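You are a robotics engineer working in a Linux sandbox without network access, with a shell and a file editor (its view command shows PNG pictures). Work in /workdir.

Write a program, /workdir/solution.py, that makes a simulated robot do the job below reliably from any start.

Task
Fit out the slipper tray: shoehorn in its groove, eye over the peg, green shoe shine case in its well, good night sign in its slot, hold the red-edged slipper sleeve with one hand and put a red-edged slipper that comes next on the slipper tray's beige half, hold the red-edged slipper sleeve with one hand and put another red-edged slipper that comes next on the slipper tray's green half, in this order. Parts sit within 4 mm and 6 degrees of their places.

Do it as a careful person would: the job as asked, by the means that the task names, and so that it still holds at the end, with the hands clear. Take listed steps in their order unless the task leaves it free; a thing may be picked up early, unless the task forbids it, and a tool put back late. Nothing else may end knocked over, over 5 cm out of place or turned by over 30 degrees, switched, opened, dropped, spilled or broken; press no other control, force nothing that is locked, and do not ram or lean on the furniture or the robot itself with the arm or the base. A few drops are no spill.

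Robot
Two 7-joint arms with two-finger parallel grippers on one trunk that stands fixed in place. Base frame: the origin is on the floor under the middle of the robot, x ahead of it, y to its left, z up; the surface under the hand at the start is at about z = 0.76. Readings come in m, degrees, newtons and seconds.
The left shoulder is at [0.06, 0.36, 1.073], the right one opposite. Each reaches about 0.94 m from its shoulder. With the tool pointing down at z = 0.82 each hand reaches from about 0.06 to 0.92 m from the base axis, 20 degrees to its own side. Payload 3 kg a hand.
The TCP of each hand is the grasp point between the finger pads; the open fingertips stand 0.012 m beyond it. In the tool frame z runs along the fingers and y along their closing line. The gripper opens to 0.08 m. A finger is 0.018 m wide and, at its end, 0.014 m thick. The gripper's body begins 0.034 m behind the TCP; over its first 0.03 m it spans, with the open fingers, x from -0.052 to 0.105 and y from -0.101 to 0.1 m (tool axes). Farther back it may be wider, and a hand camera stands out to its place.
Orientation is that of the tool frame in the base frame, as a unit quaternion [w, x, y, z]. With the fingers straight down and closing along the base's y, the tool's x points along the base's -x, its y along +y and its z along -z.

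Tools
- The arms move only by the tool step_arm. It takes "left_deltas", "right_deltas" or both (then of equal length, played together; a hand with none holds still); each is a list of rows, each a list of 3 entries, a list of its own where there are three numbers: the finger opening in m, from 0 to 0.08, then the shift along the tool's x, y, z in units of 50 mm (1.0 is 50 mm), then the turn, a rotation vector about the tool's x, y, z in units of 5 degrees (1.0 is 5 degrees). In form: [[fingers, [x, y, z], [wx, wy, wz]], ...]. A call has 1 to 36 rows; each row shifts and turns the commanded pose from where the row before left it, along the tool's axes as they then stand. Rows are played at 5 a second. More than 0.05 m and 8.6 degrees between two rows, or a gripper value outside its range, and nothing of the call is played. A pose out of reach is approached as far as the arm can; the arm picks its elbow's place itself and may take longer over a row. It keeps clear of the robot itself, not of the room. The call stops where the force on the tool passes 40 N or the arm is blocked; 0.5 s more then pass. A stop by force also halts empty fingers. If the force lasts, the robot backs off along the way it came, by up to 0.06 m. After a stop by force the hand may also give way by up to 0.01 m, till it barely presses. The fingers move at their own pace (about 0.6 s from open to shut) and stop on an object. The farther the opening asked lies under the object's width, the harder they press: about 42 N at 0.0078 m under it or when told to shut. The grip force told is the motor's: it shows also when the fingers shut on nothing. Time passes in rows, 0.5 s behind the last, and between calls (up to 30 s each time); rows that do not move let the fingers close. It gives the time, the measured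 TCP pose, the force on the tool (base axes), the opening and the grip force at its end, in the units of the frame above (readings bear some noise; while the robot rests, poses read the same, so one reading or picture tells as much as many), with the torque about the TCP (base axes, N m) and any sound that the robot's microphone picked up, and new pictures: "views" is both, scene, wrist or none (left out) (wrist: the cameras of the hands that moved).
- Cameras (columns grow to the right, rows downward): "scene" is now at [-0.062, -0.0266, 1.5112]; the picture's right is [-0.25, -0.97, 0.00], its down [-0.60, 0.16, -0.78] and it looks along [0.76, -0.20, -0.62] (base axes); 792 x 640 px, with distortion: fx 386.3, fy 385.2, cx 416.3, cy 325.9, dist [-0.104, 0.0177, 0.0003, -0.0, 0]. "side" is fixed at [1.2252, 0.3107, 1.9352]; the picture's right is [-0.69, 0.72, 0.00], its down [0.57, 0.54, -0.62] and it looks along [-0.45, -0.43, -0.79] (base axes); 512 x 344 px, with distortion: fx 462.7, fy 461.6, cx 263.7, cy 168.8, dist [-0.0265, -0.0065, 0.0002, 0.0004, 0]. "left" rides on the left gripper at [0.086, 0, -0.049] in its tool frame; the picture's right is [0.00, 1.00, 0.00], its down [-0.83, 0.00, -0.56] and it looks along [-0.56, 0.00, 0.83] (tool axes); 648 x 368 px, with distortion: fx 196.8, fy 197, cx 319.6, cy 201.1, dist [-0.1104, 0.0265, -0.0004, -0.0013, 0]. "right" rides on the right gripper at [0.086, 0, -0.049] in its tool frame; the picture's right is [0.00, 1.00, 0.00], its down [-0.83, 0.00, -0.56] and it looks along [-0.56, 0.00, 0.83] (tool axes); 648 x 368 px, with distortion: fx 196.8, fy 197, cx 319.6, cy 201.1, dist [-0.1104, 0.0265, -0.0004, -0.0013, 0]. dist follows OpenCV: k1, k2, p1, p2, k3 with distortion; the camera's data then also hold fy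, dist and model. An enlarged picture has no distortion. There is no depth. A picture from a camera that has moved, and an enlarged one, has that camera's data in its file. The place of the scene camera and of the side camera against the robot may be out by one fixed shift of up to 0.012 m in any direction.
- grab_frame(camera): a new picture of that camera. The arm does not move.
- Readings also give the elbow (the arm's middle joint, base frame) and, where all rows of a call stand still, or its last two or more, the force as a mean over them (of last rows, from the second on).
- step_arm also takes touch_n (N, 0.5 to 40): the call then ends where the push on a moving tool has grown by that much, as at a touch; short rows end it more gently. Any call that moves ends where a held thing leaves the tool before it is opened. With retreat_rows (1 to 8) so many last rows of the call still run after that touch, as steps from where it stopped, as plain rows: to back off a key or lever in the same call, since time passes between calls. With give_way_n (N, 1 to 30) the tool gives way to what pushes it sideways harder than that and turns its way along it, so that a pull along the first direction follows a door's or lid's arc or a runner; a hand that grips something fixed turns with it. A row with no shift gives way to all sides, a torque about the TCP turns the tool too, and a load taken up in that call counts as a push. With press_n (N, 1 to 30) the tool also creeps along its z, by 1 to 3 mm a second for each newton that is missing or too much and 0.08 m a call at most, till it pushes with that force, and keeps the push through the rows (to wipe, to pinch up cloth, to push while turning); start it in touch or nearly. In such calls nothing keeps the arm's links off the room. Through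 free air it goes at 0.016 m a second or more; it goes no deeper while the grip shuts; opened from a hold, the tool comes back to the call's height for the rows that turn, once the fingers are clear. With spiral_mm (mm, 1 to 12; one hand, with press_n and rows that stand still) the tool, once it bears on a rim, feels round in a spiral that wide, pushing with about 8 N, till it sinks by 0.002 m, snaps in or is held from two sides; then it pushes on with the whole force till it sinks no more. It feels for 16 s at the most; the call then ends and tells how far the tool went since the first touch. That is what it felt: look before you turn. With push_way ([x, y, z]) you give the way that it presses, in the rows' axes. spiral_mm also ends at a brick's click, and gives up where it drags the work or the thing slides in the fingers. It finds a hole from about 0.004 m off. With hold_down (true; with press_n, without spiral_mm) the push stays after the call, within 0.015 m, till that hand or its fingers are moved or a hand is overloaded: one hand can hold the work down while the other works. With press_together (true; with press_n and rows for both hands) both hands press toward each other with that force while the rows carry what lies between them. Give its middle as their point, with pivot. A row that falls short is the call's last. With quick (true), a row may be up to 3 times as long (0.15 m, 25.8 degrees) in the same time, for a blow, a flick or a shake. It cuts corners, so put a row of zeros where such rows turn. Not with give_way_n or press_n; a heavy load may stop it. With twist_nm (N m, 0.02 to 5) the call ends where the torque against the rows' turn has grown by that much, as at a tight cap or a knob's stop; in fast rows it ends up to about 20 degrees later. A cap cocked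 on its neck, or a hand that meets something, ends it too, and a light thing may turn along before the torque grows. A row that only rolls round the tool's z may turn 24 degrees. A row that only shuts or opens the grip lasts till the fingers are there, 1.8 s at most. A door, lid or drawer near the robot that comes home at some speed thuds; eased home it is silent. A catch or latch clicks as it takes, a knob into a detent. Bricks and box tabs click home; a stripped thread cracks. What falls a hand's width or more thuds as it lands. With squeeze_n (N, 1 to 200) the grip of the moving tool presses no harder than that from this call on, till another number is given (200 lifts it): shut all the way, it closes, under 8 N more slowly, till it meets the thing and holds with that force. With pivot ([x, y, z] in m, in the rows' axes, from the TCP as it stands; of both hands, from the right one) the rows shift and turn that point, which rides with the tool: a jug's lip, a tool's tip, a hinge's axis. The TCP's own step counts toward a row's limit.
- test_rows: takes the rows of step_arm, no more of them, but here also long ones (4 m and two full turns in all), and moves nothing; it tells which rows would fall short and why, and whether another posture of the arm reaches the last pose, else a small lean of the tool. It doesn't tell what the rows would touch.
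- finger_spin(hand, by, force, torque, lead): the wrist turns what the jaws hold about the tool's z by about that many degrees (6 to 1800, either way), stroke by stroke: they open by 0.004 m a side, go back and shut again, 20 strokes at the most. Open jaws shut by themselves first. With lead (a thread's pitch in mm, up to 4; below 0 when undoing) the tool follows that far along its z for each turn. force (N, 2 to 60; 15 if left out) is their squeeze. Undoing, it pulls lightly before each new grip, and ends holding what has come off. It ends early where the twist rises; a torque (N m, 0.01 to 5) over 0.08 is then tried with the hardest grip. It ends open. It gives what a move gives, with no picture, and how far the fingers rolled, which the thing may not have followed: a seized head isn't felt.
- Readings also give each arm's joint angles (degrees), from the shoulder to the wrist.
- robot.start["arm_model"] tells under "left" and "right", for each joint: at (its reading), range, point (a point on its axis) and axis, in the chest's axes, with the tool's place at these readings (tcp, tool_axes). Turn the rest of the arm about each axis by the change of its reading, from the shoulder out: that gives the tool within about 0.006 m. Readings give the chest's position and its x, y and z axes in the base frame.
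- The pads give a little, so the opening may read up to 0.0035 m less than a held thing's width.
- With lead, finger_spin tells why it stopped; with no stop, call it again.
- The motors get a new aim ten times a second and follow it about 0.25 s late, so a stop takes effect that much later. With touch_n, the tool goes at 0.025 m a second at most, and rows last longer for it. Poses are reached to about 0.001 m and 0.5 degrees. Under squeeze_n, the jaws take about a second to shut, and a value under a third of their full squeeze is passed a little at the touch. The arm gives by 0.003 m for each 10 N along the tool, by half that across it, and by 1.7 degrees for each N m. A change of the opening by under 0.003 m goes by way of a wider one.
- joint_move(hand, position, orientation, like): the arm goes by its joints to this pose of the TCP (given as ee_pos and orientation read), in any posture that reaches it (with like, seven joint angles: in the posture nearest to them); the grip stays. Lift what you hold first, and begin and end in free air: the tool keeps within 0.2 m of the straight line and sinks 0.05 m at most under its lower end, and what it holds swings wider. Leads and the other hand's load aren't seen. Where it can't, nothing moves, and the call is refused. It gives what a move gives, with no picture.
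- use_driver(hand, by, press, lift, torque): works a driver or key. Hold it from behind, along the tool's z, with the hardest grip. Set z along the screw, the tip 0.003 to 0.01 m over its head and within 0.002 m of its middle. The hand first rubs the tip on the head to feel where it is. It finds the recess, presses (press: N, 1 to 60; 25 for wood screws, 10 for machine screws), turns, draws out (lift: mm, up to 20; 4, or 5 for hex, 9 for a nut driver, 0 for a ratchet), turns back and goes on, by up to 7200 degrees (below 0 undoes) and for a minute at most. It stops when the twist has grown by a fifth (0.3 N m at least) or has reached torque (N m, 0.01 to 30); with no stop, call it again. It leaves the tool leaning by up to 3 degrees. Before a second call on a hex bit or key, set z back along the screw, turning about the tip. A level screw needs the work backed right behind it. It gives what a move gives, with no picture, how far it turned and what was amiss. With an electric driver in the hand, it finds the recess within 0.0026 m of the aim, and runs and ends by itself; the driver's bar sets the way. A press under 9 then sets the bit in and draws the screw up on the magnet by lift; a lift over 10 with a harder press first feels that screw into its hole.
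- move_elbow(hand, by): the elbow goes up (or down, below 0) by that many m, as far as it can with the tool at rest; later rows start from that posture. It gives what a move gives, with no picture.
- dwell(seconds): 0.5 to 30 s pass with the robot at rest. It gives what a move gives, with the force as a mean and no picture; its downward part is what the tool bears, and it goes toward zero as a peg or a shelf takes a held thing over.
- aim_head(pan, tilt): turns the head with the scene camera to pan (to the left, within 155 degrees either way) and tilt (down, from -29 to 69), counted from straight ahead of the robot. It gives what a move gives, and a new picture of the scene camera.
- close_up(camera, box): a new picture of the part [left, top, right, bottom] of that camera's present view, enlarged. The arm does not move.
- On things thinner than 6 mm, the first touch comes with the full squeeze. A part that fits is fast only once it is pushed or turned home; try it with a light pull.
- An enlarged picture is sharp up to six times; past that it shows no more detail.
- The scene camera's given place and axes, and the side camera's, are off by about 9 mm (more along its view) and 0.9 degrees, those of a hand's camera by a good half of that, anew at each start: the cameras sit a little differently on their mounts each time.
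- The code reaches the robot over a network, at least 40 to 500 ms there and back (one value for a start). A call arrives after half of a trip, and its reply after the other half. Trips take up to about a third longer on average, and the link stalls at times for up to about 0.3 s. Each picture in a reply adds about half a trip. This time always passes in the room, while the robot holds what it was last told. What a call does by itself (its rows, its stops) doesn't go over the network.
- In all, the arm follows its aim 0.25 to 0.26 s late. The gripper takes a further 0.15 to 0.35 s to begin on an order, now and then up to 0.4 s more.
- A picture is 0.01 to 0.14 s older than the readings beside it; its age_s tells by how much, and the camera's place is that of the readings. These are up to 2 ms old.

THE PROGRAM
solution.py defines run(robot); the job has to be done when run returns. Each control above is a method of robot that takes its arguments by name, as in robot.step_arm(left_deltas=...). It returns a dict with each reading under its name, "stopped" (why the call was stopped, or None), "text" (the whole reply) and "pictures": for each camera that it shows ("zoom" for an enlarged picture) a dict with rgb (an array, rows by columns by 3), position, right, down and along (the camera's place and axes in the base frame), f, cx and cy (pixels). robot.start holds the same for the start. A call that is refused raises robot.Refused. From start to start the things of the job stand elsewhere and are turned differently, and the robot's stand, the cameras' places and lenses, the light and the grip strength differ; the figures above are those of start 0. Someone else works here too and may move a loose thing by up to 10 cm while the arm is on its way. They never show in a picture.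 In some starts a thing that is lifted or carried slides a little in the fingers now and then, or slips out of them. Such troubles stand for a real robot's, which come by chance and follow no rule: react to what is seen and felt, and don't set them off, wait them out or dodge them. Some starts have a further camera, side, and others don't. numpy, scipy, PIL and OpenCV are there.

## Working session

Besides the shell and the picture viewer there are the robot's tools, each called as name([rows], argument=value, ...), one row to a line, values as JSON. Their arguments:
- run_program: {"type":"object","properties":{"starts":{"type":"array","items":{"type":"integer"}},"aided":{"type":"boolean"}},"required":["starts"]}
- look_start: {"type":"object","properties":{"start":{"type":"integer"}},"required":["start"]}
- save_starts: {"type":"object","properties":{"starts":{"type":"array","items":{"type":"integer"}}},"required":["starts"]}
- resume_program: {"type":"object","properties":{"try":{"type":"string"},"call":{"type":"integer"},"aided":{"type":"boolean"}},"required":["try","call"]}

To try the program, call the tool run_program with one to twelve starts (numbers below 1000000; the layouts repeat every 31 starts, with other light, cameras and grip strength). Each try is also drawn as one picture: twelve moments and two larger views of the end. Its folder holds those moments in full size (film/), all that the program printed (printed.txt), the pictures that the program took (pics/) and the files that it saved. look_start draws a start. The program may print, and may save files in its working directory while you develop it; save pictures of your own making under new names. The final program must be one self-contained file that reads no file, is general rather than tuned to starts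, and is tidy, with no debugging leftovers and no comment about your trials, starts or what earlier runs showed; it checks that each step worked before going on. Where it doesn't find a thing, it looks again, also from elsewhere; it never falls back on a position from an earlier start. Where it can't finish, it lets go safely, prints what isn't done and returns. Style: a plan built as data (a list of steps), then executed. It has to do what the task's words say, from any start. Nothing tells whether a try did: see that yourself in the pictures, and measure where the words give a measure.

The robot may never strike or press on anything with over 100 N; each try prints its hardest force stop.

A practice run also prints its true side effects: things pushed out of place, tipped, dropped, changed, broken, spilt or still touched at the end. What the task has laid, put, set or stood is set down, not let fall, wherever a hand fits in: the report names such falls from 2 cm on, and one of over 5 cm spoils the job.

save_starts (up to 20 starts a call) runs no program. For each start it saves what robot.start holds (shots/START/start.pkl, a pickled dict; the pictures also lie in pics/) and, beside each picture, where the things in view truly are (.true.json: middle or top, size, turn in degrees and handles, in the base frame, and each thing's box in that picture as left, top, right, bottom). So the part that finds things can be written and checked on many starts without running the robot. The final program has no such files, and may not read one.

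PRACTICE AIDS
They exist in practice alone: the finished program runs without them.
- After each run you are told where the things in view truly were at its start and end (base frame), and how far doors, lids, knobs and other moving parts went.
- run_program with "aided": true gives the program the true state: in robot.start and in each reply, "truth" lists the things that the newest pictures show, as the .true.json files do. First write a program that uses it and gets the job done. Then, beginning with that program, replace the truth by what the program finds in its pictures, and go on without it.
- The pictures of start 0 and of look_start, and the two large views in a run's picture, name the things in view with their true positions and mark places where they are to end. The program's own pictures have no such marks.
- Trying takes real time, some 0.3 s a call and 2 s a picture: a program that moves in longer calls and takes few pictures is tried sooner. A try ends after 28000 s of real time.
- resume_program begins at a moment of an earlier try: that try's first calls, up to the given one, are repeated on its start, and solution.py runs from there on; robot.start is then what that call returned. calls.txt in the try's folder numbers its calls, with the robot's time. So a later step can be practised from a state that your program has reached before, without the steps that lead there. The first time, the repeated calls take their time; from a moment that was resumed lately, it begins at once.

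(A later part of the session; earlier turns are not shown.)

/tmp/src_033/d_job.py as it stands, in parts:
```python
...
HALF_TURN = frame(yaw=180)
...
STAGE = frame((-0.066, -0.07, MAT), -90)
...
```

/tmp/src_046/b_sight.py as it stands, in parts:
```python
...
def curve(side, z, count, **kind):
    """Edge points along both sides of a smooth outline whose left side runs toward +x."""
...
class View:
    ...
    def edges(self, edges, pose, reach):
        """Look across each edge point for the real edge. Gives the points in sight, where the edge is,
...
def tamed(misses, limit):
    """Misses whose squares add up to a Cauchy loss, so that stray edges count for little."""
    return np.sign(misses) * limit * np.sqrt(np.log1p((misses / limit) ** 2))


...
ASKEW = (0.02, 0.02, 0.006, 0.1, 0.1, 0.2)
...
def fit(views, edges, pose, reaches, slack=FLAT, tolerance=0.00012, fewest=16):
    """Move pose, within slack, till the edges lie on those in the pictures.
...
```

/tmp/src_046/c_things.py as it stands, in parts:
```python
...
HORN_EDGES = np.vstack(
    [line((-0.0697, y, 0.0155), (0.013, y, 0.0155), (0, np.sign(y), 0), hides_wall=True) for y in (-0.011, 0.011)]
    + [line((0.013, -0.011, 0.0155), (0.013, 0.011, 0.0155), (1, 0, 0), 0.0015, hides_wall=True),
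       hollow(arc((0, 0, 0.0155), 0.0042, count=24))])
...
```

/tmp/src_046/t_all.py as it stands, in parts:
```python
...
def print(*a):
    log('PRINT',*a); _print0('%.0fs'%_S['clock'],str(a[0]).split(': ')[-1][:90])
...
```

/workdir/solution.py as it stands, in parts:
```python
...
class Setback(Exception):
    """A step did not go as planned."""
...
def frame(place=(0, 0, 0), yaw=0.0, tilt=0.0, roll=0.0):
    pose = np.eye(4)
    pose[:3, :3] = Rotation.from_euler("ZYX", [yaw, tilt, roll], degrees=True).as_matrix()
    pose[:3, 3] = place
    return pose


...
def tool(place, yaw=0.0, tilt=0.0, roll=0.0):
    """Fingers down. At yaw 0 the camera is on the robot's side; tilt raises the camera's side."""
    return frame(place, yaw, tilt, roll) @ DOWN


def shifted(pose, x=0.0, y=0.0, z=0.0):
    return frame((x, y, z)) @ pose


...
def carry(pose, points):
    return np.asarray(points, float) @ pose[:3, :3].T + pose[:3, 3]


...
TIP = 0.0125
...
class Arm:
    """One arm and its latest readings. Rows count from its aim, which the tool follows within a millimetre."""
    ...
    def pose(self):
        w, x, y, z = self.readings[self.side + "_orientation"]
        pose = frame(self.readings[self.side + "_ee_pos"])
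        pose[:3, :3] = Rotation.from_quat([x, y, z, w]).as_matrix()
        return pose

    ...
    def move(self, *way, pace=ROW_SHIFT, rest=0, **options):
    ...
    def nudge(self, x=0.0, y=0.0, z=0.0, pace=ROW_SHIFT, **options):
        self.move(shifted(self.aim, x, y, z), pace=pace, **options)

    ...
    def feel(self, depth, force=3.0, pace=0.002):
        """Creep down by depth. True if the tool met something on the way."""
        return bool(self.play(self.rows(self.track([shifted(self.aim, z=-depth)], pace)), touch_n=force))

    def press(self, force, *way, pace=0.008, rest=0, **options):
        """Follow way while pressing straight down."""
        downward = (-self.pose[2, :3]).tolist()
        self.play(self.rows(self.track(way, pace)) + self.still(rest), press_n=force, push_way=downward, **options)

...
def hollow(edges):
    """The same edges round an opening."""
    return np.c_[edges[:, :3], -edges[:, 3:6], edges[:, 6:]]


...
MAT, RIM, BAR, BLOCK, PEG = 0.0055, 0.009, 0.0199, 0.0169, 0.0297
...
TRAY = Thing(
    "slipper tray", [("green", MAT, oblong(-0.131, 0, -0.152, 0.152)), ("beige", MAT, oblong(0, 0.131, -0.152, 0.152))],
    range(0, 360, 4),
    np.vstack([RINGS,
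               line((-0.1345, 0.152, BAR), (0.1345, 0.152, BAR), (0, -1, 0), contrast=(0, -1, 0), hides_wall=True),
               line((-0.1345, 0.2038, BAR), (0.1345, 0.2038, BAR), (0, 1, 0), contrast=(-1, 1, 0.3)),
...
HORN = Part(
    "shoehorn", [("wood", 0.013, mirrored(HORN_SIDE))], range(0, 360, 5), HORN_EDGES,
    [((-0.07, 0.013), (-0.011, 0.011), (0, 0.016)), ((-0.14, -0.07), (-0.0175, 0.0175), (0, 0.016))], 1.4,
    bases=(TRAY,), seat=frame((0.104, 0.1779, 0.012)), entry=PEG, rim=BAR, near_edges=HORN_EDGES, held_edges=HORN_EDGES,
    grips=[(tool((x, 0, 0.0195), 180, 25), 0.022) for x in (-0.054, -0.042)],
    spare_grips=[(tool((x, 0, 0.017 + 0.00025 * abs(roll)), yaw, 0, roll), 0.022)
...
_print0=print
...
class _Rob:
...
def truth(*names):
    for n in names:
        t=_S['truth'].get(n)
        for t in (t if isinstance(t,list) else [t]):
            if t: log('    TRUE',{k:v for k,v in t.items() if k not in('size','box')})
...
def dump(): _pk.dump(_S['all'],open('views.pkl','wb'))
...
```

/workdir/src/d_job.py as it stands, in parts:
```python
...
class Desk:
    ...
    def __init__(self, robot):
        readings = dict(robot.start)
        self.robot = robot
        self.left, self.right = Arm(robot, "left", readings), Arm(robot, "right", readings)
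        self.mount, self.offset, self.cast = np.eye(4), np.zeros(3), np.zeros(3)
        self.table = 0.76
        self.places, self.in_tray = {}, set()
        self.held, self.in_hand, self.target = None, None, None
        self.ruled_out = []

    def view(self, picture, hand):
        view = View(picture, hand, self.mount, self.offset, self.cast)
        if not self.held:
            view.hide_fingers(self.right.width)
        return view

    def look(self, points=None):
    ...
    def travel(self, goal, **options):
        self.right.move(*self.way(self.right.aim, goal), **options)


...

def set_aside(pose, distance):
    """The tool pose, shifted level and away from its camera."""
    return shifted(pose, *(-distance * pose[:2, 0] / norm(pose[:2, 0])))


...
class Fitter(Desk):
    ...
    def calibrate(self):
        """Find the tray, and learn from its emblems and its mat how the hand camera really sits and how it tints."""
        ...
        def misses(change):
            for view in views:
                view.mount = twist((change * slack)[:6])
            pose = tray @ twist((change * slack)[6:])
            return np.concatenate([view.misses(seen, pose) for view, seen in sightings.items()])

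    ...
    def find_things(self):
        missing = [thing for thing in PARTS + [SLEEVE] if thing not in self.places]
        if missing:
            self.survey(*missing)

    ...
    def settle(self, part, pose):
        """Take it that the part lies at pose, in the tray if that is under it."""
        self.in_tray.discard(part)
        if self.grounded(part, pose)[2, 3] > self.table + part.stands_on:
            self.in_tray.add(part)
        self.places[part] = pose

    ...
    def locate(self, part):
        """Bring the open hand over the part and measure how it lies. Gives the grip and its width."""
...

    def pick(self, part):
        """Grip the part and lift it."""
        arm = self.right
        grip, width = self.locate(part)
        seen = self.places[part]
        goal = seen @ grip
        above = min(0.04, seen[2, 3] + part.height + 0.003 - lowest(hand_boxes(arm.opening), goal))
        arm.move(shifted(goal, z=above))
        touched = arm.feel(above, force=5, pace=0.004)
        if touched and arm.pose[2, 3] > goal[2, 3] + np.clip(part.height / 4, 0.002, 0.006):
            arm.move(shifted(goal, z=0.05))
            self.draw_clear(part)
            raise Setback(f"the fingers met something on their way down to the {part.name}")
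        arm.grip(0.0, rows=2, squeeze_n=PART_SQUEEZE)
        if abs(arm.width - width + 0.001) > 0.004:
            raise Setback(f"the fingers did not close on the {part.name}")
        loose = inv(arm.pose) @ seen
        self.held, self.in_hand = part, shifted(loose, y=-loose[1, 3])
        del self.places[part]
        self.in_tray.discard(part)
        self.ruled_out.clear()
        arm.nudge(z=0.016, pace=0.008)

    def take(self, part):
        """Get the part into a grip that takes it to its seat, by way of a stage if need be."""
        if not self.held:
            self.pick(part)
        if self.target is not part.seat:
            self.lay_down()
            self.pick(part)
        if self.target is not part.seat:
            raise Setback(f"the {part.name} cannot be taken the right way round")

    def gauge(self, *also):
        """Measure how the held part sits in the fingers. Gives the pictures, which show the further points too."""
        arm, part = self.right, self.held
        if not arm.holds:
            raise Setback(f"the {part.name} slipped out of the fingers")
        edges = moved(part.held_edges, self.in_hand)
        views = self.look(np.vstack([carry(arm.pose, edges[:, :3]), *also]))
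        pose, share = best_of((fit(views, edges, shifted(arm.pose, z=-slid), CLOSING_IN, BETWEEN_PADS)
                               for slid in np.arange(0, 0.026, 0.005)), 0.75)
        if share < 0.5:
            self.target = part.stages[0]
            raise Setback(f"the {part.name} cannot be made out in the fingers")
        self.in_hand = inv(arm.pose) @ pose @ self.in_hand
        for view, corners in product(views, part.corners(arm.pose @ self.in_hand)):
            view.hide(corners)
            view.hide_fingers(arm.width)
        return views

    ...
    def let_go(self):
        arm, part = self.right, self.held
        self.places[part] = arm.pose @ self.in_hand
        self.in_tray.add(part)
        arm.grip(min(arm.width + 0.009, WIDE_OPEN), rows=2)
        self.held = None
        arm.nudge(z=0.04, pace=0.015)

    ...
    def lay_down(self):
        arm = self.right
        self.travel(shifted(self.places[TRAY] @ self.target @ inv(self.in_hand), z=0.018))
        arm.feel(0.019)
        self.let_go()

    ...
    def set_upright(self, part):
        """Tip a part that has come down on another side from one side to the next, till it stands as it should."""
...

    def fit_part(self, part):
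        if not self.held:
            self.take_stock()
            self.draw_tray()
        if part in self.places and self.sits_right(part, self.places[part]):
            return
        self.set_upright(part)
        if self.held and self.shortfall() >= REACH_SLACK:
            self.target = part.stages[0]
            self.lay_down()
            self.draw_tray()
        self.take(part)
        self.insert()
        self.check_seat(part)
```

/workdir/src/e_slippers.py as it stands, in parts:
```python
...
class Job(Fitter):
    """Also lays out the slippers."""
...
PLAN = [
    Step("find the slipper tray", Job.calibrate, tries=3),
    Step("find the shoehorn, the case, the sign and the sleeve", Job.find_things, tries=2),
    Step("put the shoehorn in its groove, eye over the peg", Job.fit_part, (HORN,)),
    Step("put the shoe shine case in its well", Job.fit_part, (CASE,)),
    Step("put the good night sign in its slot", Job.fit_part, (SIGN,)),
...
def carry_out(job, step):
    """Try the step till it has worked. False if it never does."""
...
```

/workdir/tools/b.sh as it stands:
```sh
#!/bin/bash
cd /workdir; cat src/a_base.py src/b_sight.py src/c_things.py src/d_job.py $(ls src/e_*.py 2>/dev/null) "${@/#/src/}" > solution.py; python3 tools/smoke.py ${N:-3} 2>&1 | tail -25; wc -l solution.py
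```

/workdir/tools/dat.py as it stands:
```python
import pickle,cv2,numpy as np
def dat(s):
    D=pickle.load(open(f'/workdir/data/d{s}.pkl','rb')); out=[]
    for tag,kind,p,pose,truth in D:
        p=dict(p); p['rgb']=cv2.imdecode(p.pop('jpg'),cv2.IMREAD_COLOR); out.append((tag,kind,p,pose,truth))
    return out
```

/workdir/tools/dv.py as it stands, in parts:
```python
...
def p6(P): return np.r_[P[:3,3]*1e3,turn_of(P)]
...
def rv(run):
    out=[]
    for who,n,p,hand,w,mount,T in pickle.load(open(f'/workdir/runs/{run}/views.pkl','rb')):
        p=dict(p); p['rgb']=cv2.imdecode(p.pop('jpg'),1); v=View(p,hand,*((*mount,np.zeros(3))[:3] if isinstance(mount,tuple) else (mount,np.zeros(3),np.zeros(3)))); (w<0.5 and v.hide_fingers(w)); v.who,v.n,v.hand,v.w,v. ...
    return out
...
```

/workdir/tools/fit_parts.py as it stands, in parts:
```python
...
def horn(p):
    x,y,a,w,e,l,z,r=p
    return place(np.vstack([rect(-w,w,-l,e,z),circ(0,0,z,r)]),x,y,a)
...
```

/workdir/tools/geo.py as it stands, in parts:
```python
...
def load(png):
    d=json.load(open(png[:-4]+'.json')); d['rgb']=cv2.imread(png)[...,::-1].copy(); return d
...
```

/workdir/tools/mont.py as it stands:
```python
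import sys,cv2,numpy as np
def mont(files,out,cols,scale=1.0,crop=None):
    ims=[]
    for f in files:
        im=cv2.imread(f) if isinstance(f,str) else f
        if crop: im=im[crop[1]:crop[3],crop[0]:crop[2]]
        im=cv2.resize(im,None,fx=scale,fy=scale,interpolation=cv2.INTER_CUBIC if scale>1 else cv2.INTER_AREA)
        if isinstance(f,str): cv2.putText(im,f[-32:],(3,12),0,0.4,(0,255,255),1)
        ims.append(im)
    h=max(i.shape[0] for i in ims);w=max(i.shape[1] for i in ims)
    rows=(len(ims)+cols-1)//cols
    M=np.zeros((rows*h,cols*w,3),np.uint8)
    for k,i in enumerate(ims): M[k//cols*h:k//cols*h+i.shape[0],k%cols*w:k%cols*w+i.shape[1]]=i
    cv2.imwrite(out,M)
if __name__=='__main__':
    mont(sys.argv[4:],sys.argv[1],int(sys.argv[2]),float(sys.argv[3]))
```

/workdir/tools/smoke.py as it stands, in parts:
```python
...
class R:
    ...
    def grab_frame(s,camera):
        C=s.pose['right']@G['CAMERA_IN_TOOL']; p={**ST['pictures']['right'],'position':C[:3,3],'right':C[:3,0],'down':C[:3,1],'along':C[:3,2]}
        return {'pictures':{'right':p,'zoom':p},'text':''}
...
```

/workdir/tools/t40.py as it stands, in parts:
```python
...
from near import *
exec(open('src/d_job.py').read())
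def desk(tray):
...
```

```bash
cd /workdir && sed -i 's/    _S\[.lag.\]=0; job=Job(_Rob(robot)); _S\[.job.\]=job$/&; _pc=np.percentile; np.percentile=lambda a,q:_pc(a,60)/' src/t_horn0.py && head -3 src/t_horn0.py && cat src/{a_base,b_sight,c_things,d_job,e_slippers,dev,t_all,t_horn0}.py > solution.py
```

```text
def run(robot):
    _S['lag']=0; job=Job(_Rob(robot)); _S['job']=job; _pc=np.percentile; np.percentile=lambda a,q:_pc(a,60)
    try:
```

resume_program(try="045_start128", call=80, aided=true)

```text
start 128: the program ran to its end; ended at 176 s after 34 calls; force stops 0; side effects: none; picture: runs/050_start128/film.png
truly, at the start (base frame, m): shoehorn middle [0.496, -0.015, 0.768], turned 158.0 degrees; shoe shine case middle [0.639, -0.148, 0.773], turned 13.0 degrees; good night sign middle [0.591, 0.003, 0.792], turned -80.0 degrees; red-edged slipper middle [0.59, 0.245, 0.764]; red-edged slipper sleeve middle [0.59, 0.224, 0.769]; slipper tray's beige half top [0.89, -0.174, 0.765], turned -90.0 degrees; red-edged slipper middle [0.59, 0.246, 0.773]; slipper tray's green half top [0.759, -0.174, 0.765], turned -90.0 degrees; sign holder middle [0.591, 0.003, 0.767], turned -80.0 degrees; sponge middle [0.755, 0.13, 0.776]; coaster middle [0.76, 0.295, 0.763], turned -90.0 degrees; coaster middle [0.76, 0.42, 0.763], turned -90.0 degrees; slipper tray middle [0.834, -0.15, 0.775], turned -90.0 degrees
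truly, at the end (base frame, m): shoehorn middle [0.721, -0.179, 0.773], turned -1.0 degrees; shoe shine case middle [0.633, -0.147, 0.773], turned 5.0 degrees; good night sign middle [0.591, 0.003, 0.792], turned -80.0 degrees; red-edged slipper middle [0.59, 0.245, 0.764]; red-edged slipper sleeve middle [0.59, 0.224, 0.769]; slipper tray's beige half top [0.852, -0.174, 0.765], turned -90.0 degrees; red-edged slipper middle [0.59, 0.246, 0.773]; slipper tray's green half top [0.721, -0.173, 0.765], turned -90.0 degrees; slipper tray middle [0.796, -0.149, 0.775], turned -90.0 degrees; sign holder middle [0.591, 0.003, 0.767], turned -80.0 degrees; sponge middle [0.755, 0.13, 0.776]; slipper sleeve middle [0.774, -0.509, 0.769]; grey-edged slipper middle [0.776, -0.53, 0.776]; grey-edged slipper middle [0.774, -0.53, 0.764]; coaster middle [0.76, 0.42, 0.763], turned -90.0 degrees; coaster middle [0.76, 0.295, 0.763], turned -90.0 degrees
```

```bash
cd /workdir && ls runs | tail -2 && cat > tools/t60.py <<'E'
exec(open('/workdir/tools/dv.py').read())
runs=['049_start123',sorted(os.listdir('/workdir/runs'))[-1]]
rows=[]
for r in runs:
    V=[v for v in rv(r) if v.who=='run' and v.zoom]
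    rows.append([cv2.resize(v.picture['rgb'][...,::-1],(520,296)) for v in V])
    print(r,len(V),p6(pickle.load(open(f'/workdir/runs/{r}/horn.pkl','rb'))))
cv2.imwrite('/workdir/view/m.png',np.vstack([np.hstack([rows[0][i] for i in (0,2,4)]),np.hstack([rows[1][i] for i in (0,2,4)]),np.hstack([rows[0][3],rows[1][3],rows[1][1]])]))
E
python3 tools/t60.py
```

```text
049_start123
050_start128
049_start123 5 [ 473.4   -94.26  759.15    0.01    0.   -138.03]
050_start128 5 [ 720.49 -242.09  765.09   -0.01   -0.01  -90.73]
```

View /workdir/view/m.png

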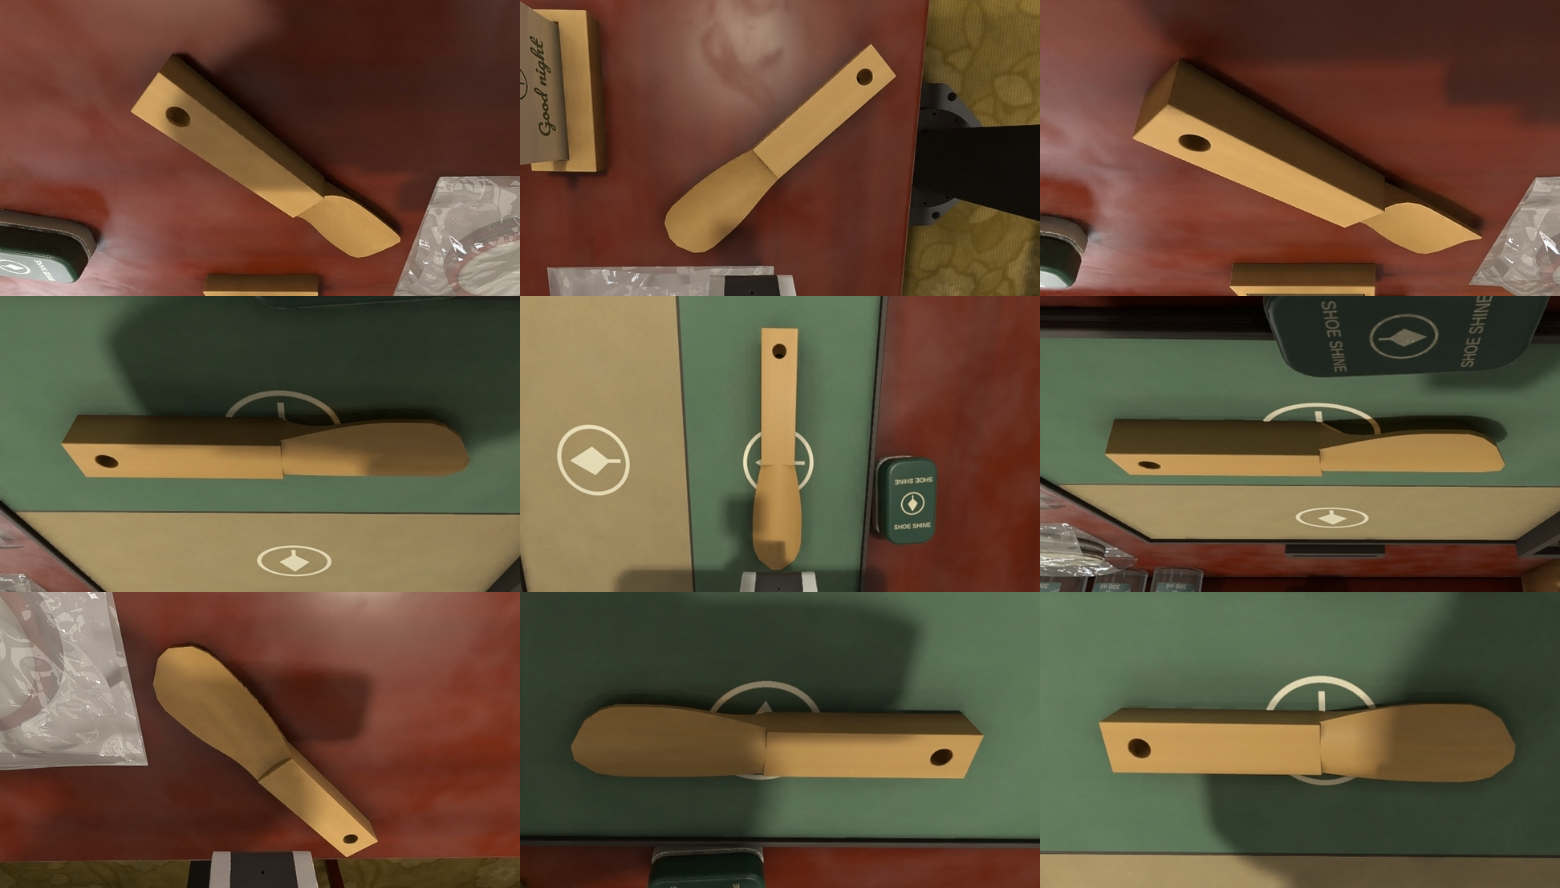

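```bash
cd /workdir && N=2 tools/b.sh && cat > tools/t61.py <<'E'
exec(open('/workdir/tools/dv.py').read())
D=[]
for r,inv_ in (('049_start123',0),('050_start128',1)):
    V=[v for v in rv(r) if v.who=='run' and v.zoom]; P=pickle.load(open(f'/workdir/runs/{r}/horn.pkl','rb'))
    P,sh=fit(V,HORN_EDGES,P,(0.003,0.0015,0.001),ASKEW); print(r,sh,p6(P)); D.append((V,P,inv_))
X=np.array([-0.139,-0.133,-0.122,-0.108,-0.094,-0.08]); y=np.array([0.007,0.013,0.017,0.0175,0.016,0.0125]); z=np.full(6,0.012)
def model(y,z,i):
    E=curve(np.c_[X,y],0,24,contrast=(0,1,-1)); zz=np.interp(E[:,0],X,z); E[:,2]=0.0158-zz if i else zz
    E[:,9:12]=np.array([0,0,0.4])+(1 if i else -1)*E[:,3:6]; return E
for reach in (0.005,0.003,0.002,0.001):
    S=[]
    for V,P,i in D:
        E=model(y,z,i)
        for v in V:
            sg=v.edges(E,P,reach); idx=[np.argmin(norm(E[:,:3]-p,axis=1)) for p in sg[0]]; S.append((v,P,i,sg,idx))
    def f(c):
        M=[model(y+c[:6]/1e3,z+c[6:]/1e3,i) for i in (0,1)]
        return np.concatenate([v.misses((M[i][idx,:3],*sg[1:]),P) for v,P,i,sg,idx in S])
    c=least_squares(lambda c:tamed(f(c),max(1.5,reach*1500)),np.zeros(12)).x; m=f(c); y=y+c[:6]/1e3; z=z+c[6:]/1e3
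    print(reach,y*1e3,z*1e3,(abs(m)<2.5).mean())
for v,P,i,sg,idx in S: print(i,len(idx),round((abs(v.misses(sg,P))<2.5).mean(),2),end=' | ')
E
python3 tools/t61.py
```

```text
0 1 ['The slipper tray is fitted out.']
1 1 ['The slipper tray is fitted out.']
1674 solution.py
049_start123 0.990990990990991 [ 473.41  -94.46  759.93    0.53   -1.06 -137.93]
050_start128 0.9545454545454546 [ 720.68 -242.11  765.32    0.2    -0.39  -90.72]
0.005 [12.96 16.8  18.82 18.53 17.04 14.75] [3.04 8.76 9.03 8.65 7.89 7.16] 0.5058479532163743
0.003 [13.56 17.38 18.7  18.59 17.1  14.9 ] [3.39 8.2  8.89 8.47 7.47 7.68] 0.656891495601173
0.002 [13.46 17.41 18.71 18.6  17.11 14.87] [3.47 8.25 8.84 8.58 7.42 7.69] 0.6754385964912281
0.001 [13.47 17.42 18.74 18.64 17.09 14.88] [3.39 8.29 8.8  8.59 7.48 7.63] 0.7105263157894737
0 29 0.86 | 0 48 0.83 | 0 48 0.9 | 0 48 0.58 | 0 27 0.7 | 1 24 0.83 | 1 24 0.12 | 1 46 0.93 | 1 24 0.75 | 1 24 0.12 | 
```

run_program(starts=[123], aided=true)

```text
start 123: the program ran to its end; ended at 252 s after 147 calls; force stops 0; side effects: none; picture: runs/051_start123/film.png
truly, at the start (base frame, m): shoehorn middle [0.52, -0.052, 0.768], turned 132.0 degrees; shoe shine case middle [0.563, -0.216, 0.773], turned -17.0 degrees; good night sign middle [0.636, -0.086, 0.792], turned -91.0 degrees; red-edged slipper middle [0.59, 0.196, 0.773]; red-edged slipper sleeve middle [0.59, 0.174, 0.769]; slipper tray's beige half top [0.89, -0.224, 0.765], turned -90.0 degrees; red-edged slipper middle [0.59, 0.195, 0.764]; slipper tray's green half top [0.759, -0.224, 0.765], turned -90.0 degrees; sign holder middle [0.636, -0.086, 0.767], turned -91.0 degrees; sponge middle [0.755, 0.08, 0.776]; coaster middle [0.76, 0.245, 0.763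], turned -90.0 degrees; slipper tray middle [0.834, -0.2, 0.775], turned -90.0 degrees; coaster middle [0.76, 0.37, 0.763], turned -90.0 degrees
truly, at the end (base frame, m): shoehorn middle [0.837, -0.047, 0.78], turned -90.0 degrees; shoe shine case middle [0.703, -0.046, 0.785], turned -90.0 degrees; good night sign middle [0.937, -0.225, 0.792], turned -91.0 degrees; red-edged slipper middle [0.859, -0.223, 0.769]; red-edged slipper sleeve middle [0.594, 0.183, 0.77]; slipper tray's beige half top [0.859, -0.225, 0.765], turned -91.0 degrees; red-edged slipper middle [0.727, -0.223, 0.769]; slipper tray's green half top [0.728, -0.223, 0.765], turned -91.0 degrees; coaster middle [0.76, 0.245, 0.763], turned -90.0 degrees; coaster middle [0.76, 0.37, 0.763], turned -90.0 degrees; sign holder middle [0.636, -0.086, 0.767], turned -91.0 degrees; sponge middle [0.755, 0.08, 0.776]; slipper sleeve middle [0.774, -0.559, 0.769]; grey-edged slipper middle [0.776, -0.58, 0.776]; slipper tray middle [0.803, -0.2, 0.775], turned -91.0 degrees; grey-edged slipper middle [0.774, -0.58, 0.764]
The slipper tray is fitted out.
```

```bash
cd /workdir && cp -r src /tmp/src_051 && cp solution.py /tmp/solution_051.py && python3 - <<'E'
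def sub(f,a,b):
    p='src/'+f; s=open(p).read()
    assert s.count(a)==1,(f,a,s.count(a))
    open(p,'w').write(s.replace(a,b))
D,E_='d_job.py','e_slippers.py'
sub(D,'''        self.ruled_out = []
''','''        self.ruled_out, self.fallen = [], set()
''')
sub(D,'''    def pick(self, part):
        """Grip the part and lift it."""
        arm = self.right
        grip, width = self.locate(part)
        seen = self.places[part]
''','''    def pick(self, part):
        if not self.held:
            self.grasp(part, *self.locate(part))

    def grasp(self, part, grip, width):
        """Come down on the part, grip it and lift it."""
        arm, seen = self.right, self.places[part]
''')
sub(D,'''        if not self.held:
            self.pick(part)
        if self.target is not part.seat:
''','''        self.pick(part)
        if self.target is not part.seat:
''')
sub(D,'''    def fit_part(self, part):
''','''    def feels_hollow(self):
        """Whether shut fingertips sink into the blade of the shoehorn on the stage."""
        arm = self.right
        self.locate(HORN)
        spot = tool(carry(self.places[HORN], (*BLADE_ROOT, TIP)), 180)
        arm.opening = 0.0
        self.travel(shifted(spot, z=0.022))
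        arm.feel(0.016, force=2.5, pace=0.0015)
        hollow_up = arm.pose[2, 3] < spot[2, 3] + 0.009
        arm.nudge(z=0.04, pace=0.02)
        return hollow_up

    def turn_over(self):
        """Stand the shoehorn on the tip of its blade and lead its eye on over, letting it swivel in a light grip."""
        arm, tip = self.right, self.places[TRAY] @ HORN_TIP

        def raised(angle, tilt):
            swivel = carry(frame(tilt=-angle), (SWING, 0, 0))
            return tip @ tool(swivel, 180, tilt) @ frame((0, 0, -PAD_MIDDLE))

        arm.opening = 0.036
        self.travel(shifted(self.places[HORN] @ EYE_GRIP, z=0.05))
        self.grasp(HORN, EYE_GRIP, 0.022)
        arm.move(*(shifted(raised(angle, angle - 20), z=0.016) for angle in range(10, 91, 10)), pace=0.03)
        arm.feel(0.03, force=2)
        arm.press(3, rest=3, squeeze_n=SWIVEL_SQUEEZE)
        rise = arm.pose[2, 3] - raised(90, 70)[2, 3]
        arm.press(3, *(shifted(raised(angle, 70), z=rise) for angle in range(95, 126, 5)))
        arm.move(*(raised(angle, 70 - 0.9 * (angle - 125)) for angle in range(131, 174, 6)), pace=0.01)
        arm.feel(0.012, force=2)
        self.let_go()
        self.settle(HORN, tip @ HALF_TURN @ frame((-HORN.solids[1][0][0], 0, 0)))

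    def right_horn(self):
        """A fallen shoehorn may lie on its back. Lay it on the mat, and turn it over unless its blade feels hollow."""
        for _ in range(3):
            self.pick(HORN)
            self.target = STAGE
            self.lay_down()
            if self.feels_hollow():
                return self.fallen.remove(HORN)
            self.turn_over()
        raise Setback("the shoehorn stays on its back")

    def fit_part(self, part):
''')
sub(D,'''        self.set_upright(part)
        if self.held and''','''        self.set_upright(part)
        if part is HORN and part in self.fallen:
            self.right_horn()
        if self.held and''')
sub(D,'''

def set_aside(pose, distance):''','''
# To turn the shoehorn over: where it is felt and gripped, where its tip stands in the tray, and how it swivels.
BLADE_ROOT, EYE_GRIP, HORN_TIP = (-0.09, 0), tool((0.001, 0, 0.016), 180, -20), frame((-0.066, -0.06, MAT), -90)
SWING, PAD_MIDDLE, SWIVEL_SQUEEZE = 0.139, 0.006, 10


def set_aside(pose, distance):''')
sub(E_,'''        if not arm.holds:
            self.held = None
        if not self.held:
''','''        if self.held and not arm.holds:
            self.fallen.add(self.held)
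            self.held = None
        if not self.held:
''')
E
cat > src/t_horn1.py <<'E'
def _w2(name):
    f=getattr(Job,name)
    def g(self,*a,**k):
        r=f(self,*a,**k); self.robot.grab_frame(camera='scene'); t=_S['truth'].get('shoehorn'); _print0(name,r,t and (t['centre'],t['yaw'],t['tilt'])); return r
    setattr(Job,name,g)
for _n in ('feels_hollow','turn_over'): _w2(_n)
_pr0=Arm.press
def _pr(self,*a,**k):
    _pr0(self,*a,**k); self.robot.grab_frame(camera='scene'); truth('shoehorn')
Arm.press=_pr
def run(robot):
    _S['lag']=0; job=Job(_Rob(robot)); _S['job']=job; _pc=np.percentile; np.percentile=lambda a,q:_pc(a,60)
    try:
        job.right.grip(0.08); job.right.nudge(z=0.08)
        job.calibrate(); job.find_things(); job.fallen.add(HORN); job.settle(HORN,job.places[HORN])
        PLAN[2].tries=2; carry_out(job,PLAN[2]); truth('shoehorn')
    except Exception: _print0(_tb.format_exc())
    dump()
E
cat src/{a_base,b_sight,c_things,d_job,e_slippers,dev,t_all,t_horn1}.py > solution.py; python3 -c "import ast;ast.parse(open('solution.py').read())"
```

```text
(no output)
```

resume_program(try="045_start128", call=80, aided=true)

```text
start 128: the program ran to its end; ended at 278 s after 90 calls; force stops 0; side effects: none; picture: runs/052_start128/film.png
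truly, at the start (base frame, m): shoehorn middle [0.496, -0.015, 0.768], turned 158.0 degrees; shoe shine case middle [0.639, -0.148, 0.773], turned 13.0 degrees; good night sign middle [0.591, 0.003, 0.792], turned -80.0 degrees; red-edged slipper middle [0.59, 0.245, 0.764]; red-edged slipper sleeve middle [0.59, 0.224, 0.769]; slipper tray's beige half top [0.89, -0.174, 0.765], turned -90.0 degrees; red-edged slipper middle [0.59, 0.246, 0.773]; slipper tray's green half top [0.759, -0.174, 0.765], turned -90.0 degrees; sign holder middle [0.591, 0.003, 0.767], turned -80.0 degrees; sponge middle [0.755, 0.13, 0.776]; coaster middle [0.76, 0.295, 0.763], turned -90.0 degrees; coaster middle [0.76, 0.42, 0.763], turned -90.0 degrees; slipper tray middle [0.834, -0.15, 0.775], turned -90.0 degrees
truly, at the end (base frame, m): shoehorn middle [0.83, 0.004, 0.78], turned -89.0 degrees; shoe shine case middle [0.633, -0.147, 0.773], turned 5.0 degrees; good night sign middle [0.591, 0.003, 0.792], turned -80.0 degrees; red-edged slipper middle [0.59, 0.245, 0.764]; red-edged slipper sleeve middle [0.59, 0.224, 0.769]; slipper tray's beige half top [0.853, -0.174, 0.765], turned -90.0 degrees; red-edged slipper middle [0.59, 0.246, 0.773]; slipper tray's green half top [0.722, -0.173, 0.765], turned -90.0 degrees; slipper tray middle [0.796, -0.149, 0.775], turned -90.0 degrees; sponge middle [0.755, 0.13, 0.776]; sign holder middle [0.591, 0.003, 0.767], turned -80.0 degrees; wooden tray middle [0.99, 0.265, 0.791], turned -90.0 degrees; coaster middle [0.76, 0.295, 0.763], turned -90.0 degrees; night light middle [1.135, -0.21, 0.835], turned -90.0 degrees; coaster middle [0.76, 0.42, 0.763], turned -90.0 degrees
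  found shoehorn [0.722, -0.175, 0.773] -91
feels_hollow False ([0.721, -0.18, 0.773], 0.0, 180)
  found shoehorn [0.721, -0.16, 0.773] 90
turn_over None ([0.723, -0.162, 0.773], -1.0, 0)
feels_hollow True ([0.722, -0.18, 0.773], 179.0, 0)
```

```bash
cd /workdir && cp /tmp/solution_051.py solution.py; R=runs/$(ls runs | tail -1); grep -E "feels_hollow|turn_over|TRUE|PRINT|test" $R/log.txt | grep -v "fit " | sed -E 's/<(right_horn|g|fit_part)[^ ]*//' | cut -c1-190 | head -50
```

```text
 174.4   #32 move<travel<feels_hollow r 13 [ 721.1 -153.5  800.   179.9    0.1   -0.3] F [-0.1, 0.7, 0.4] w79.7/0.0 g0/22 q [6, 47, 14, 92, -14, 43, -155]  
 176.7   #33 feel<feels_hollow r 11 [ 721.2 -152.9  792.7  179.8    0.1   -0.3] F [1.2, -0.8, -0.3] w79.7/0.0 g0/22 q [6, 48, 13, 91, -14, 43, -154] STOP stopped in row 7 (right hand): the f
 178.4   #34 move<nudge<feels_hollow r 3 [ 721.7 -153.6  832.5  179.8    0.1   -0.3] F [-0.2, 0.0, 0.1] w79.7/0.0 g0/22 q [5, 44, 15, 92, -13, 46, -155]  
 182.3   #36 move<travel<turn_over r 12 [ 720.8 -243.9  831.3   89.8  -19.6    0.3] F [0.8, -0.5, 0.8] w79.7/35.8 g0/0 q [-2, 39, 9, 100, 21, 41, -100]  
 183.5   #37 move r 1 [ 721.6 -244.9  798.    89.8  -19.5    0.4] F [-0.5, -0.4, 0.0] w79.7/35.8 g0/0 q [-2, 43, 10, 98, 21, 39, -101]  
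 185.4   #38 feel r 5 [ 722.  -244.   781.1   89.8  -19.6    0.3] F [-0.1, -0.5, 0.0] w79.7/35.8 g0/0 q [-2, 46, 10, 98, 21, 38, -102]  
 186.9   #39 grip r 2 [ 721.8 -244.2  780.9   89.8  -19.6    0.3] F [0.1, 0.5, 0.3] w79.7/21.2 g0/31 q [-2, 46, 10, 98, 21, 38, -102]  
 193.5   #41 move<turn_over r 21 [ 720.8 -228.8  922.2   89.8   69.9    0.5] F [-0.3, 0.4, -0.8] w79.7/21.2 g0/31 q [44, 57, -27, 71, -38, 91, -55]  
 196.7   #42 feel<turn_over r 16 [ 721.3 -227.9  905.1   89.6   69.9    0.1] F [0.0, -0.3, 1.1] w79.7/21.2 g0/32 q [44, 59, -27, 70, -38, 90, -54] STOP stopped in row 11 (right hand): the fo
 198.2   #43 press<_pr<turn_over r 3 [ 721.3 -227.7  905.    89.6   69.9    0.1] F [-0.7, 0.8, 3.0] w79.7/21.8 g0/10 q [44, 59, -27, 70, -38, 90, -54]  
 198.2     TRUE {'name': 'shoehorn', 'centre': [0.721, -0.235, 0.841], 'yaw': 0.0, 'tilt': 90, 'foot_top_z': [0.765, 0.917]}
 202.5   #45 press<_pr<turn_over r 14 [ 720.9 -147.3  888.9   89.9   70.     0.4] F [-0.8, 0.0, 2.1] w79.7/21.6 g0/11 q [44, 73, -25, 45, -35, 103, -58]  
 202.5     TRUE {'name': 'shoehorn', 'centre': [0.721, -0.186, 0.836], 'yaw': 0.0, 'tilt': 61, 'foot_top_z': [0.765, 0.906]}
 207.2   #47 move<turn_over r 16 [722.  -92.1 787.2  89.5  26.5  -0.3] F [0.4, -1.0, 0.7] w79.7/21.7 g0/11 q [33, 60, -9, 68, -17, 66, -53]  
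 209.4   #48 feel<turn_over r 7 [721.8 -91.6 780.   89.5  26.4  -0.4] F [0.1, 1.1, -0.6] w79.7/21.6 g0/11 q [33, 60, -9, 68, -17, 66, -53] STOP stopped in row 7 (right hand): the force on th
 211.1   #49 grip<let_go<turn_over r 2 [723.1 -92.4 779.9  89.5  26.9  -0.4] F [0.1, -0.9, 0.0] w79.7/31.0 g0/0 q [33, 61, -9, 67, -17, 66, -53]  
 212.6   #52 test right hand would fall short: row 18, 19, 20, 21, 22, 23, 24, 25, 26, 27, 28, 29, 30, 31 (row 18: the arm is stretched; short by 0.005 m and 5.0 degrees; another posture of 
 246.0   #69 move<travel<feels_hollow r 13 [ 721.7 -152.7  800.5  180.     0.    -0.1] F [-0.1, 0.4, 0.0] w79.7/0.0 g0/24 q [1, 48, 19, 91, -20, 45, -151]  
 248.9   #70 feel<feels_hollow r 11 [ 722.1 -153.3  786.   179.9   -0.    -0.1] F [0.1, 0.0, 0.2] w79.7/0.0 g0/23 q [1, 50, 19, 90, -21, 44, -151] STOP stopped in row 10 (right hand): the fo
 250.4   #71 move<nudge<feels_hollow r 3 [ 721.5 -153.   825.6  179.9    0.     0. ] F [-0.4, -0.2, -0.2] w79.7/0.0 g0/23 q [0, 45, 20, 92, -20, 47, -151]  
 276.5     TRUE {'name': 'shoehorn', 'centre': [0.83, 0.004, 0.78], 'yaw': -89.0, 'tilt': 0, 'foot_top_z': [0.772, 0.788]}
```

```bash
cd /workdir && sed -i 's/hollow_up = arm.pose\[2, 3\] < spot\[2, 3\] + 0.009/hollow_up = arm.pose[2, 3] < spot[2, 3] + 0.012/' src/d_job.py && grep -n "hollow_up =" src/d_job.py && N=4 tools/b.sh && awk 'length>120' solution.py | wc -l && grep -c "_S\[\|pickle\|truth" solution.py; cp -r src /tmp/src_053; cp solution.py /tmp/solution_053.py
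```

```text
571:        hollow_up = arm.pose[2, 3] < spot[2, 3] + 0.012
0 10 ['put the shoehorn in its groove, eye over the peg: the fingers did not ', 'put the shoehorn in its groove, eye over the peg: the fingers did not ', 'put the shoehorn in its groove, eye over the peg: the fingers did not ', 'put the shoehorn in its groove, eye over the peg: the fingers did not ', 'put the shoehorn in its groove, eye over the peg: the fingers did not ', 'put the shoehorn in its groove, eye over the peg: the fingers did not ', 'put the shoehorn in its groove, eye over the peg: the fingers did not ', 'put the shoehorn in its groove, eye over the peg: the fingers did not ', 'put the shoehorn in its groove, eye over the peg: the fingers did not ', 'Not done: put the shoehorn in its groove, eye over the peg; put the sh']
1 10 ['Not done: put the shoehorn in its groove, eye over the peg; put the sh']
2 10 ['Not done: put the shoehorn in its groove, eye over the peg; put the sh']
3 10 ['Not done: put the shoehorn in its groove, eye over the peg; put the sh']
1726 solution.py
0
0
```

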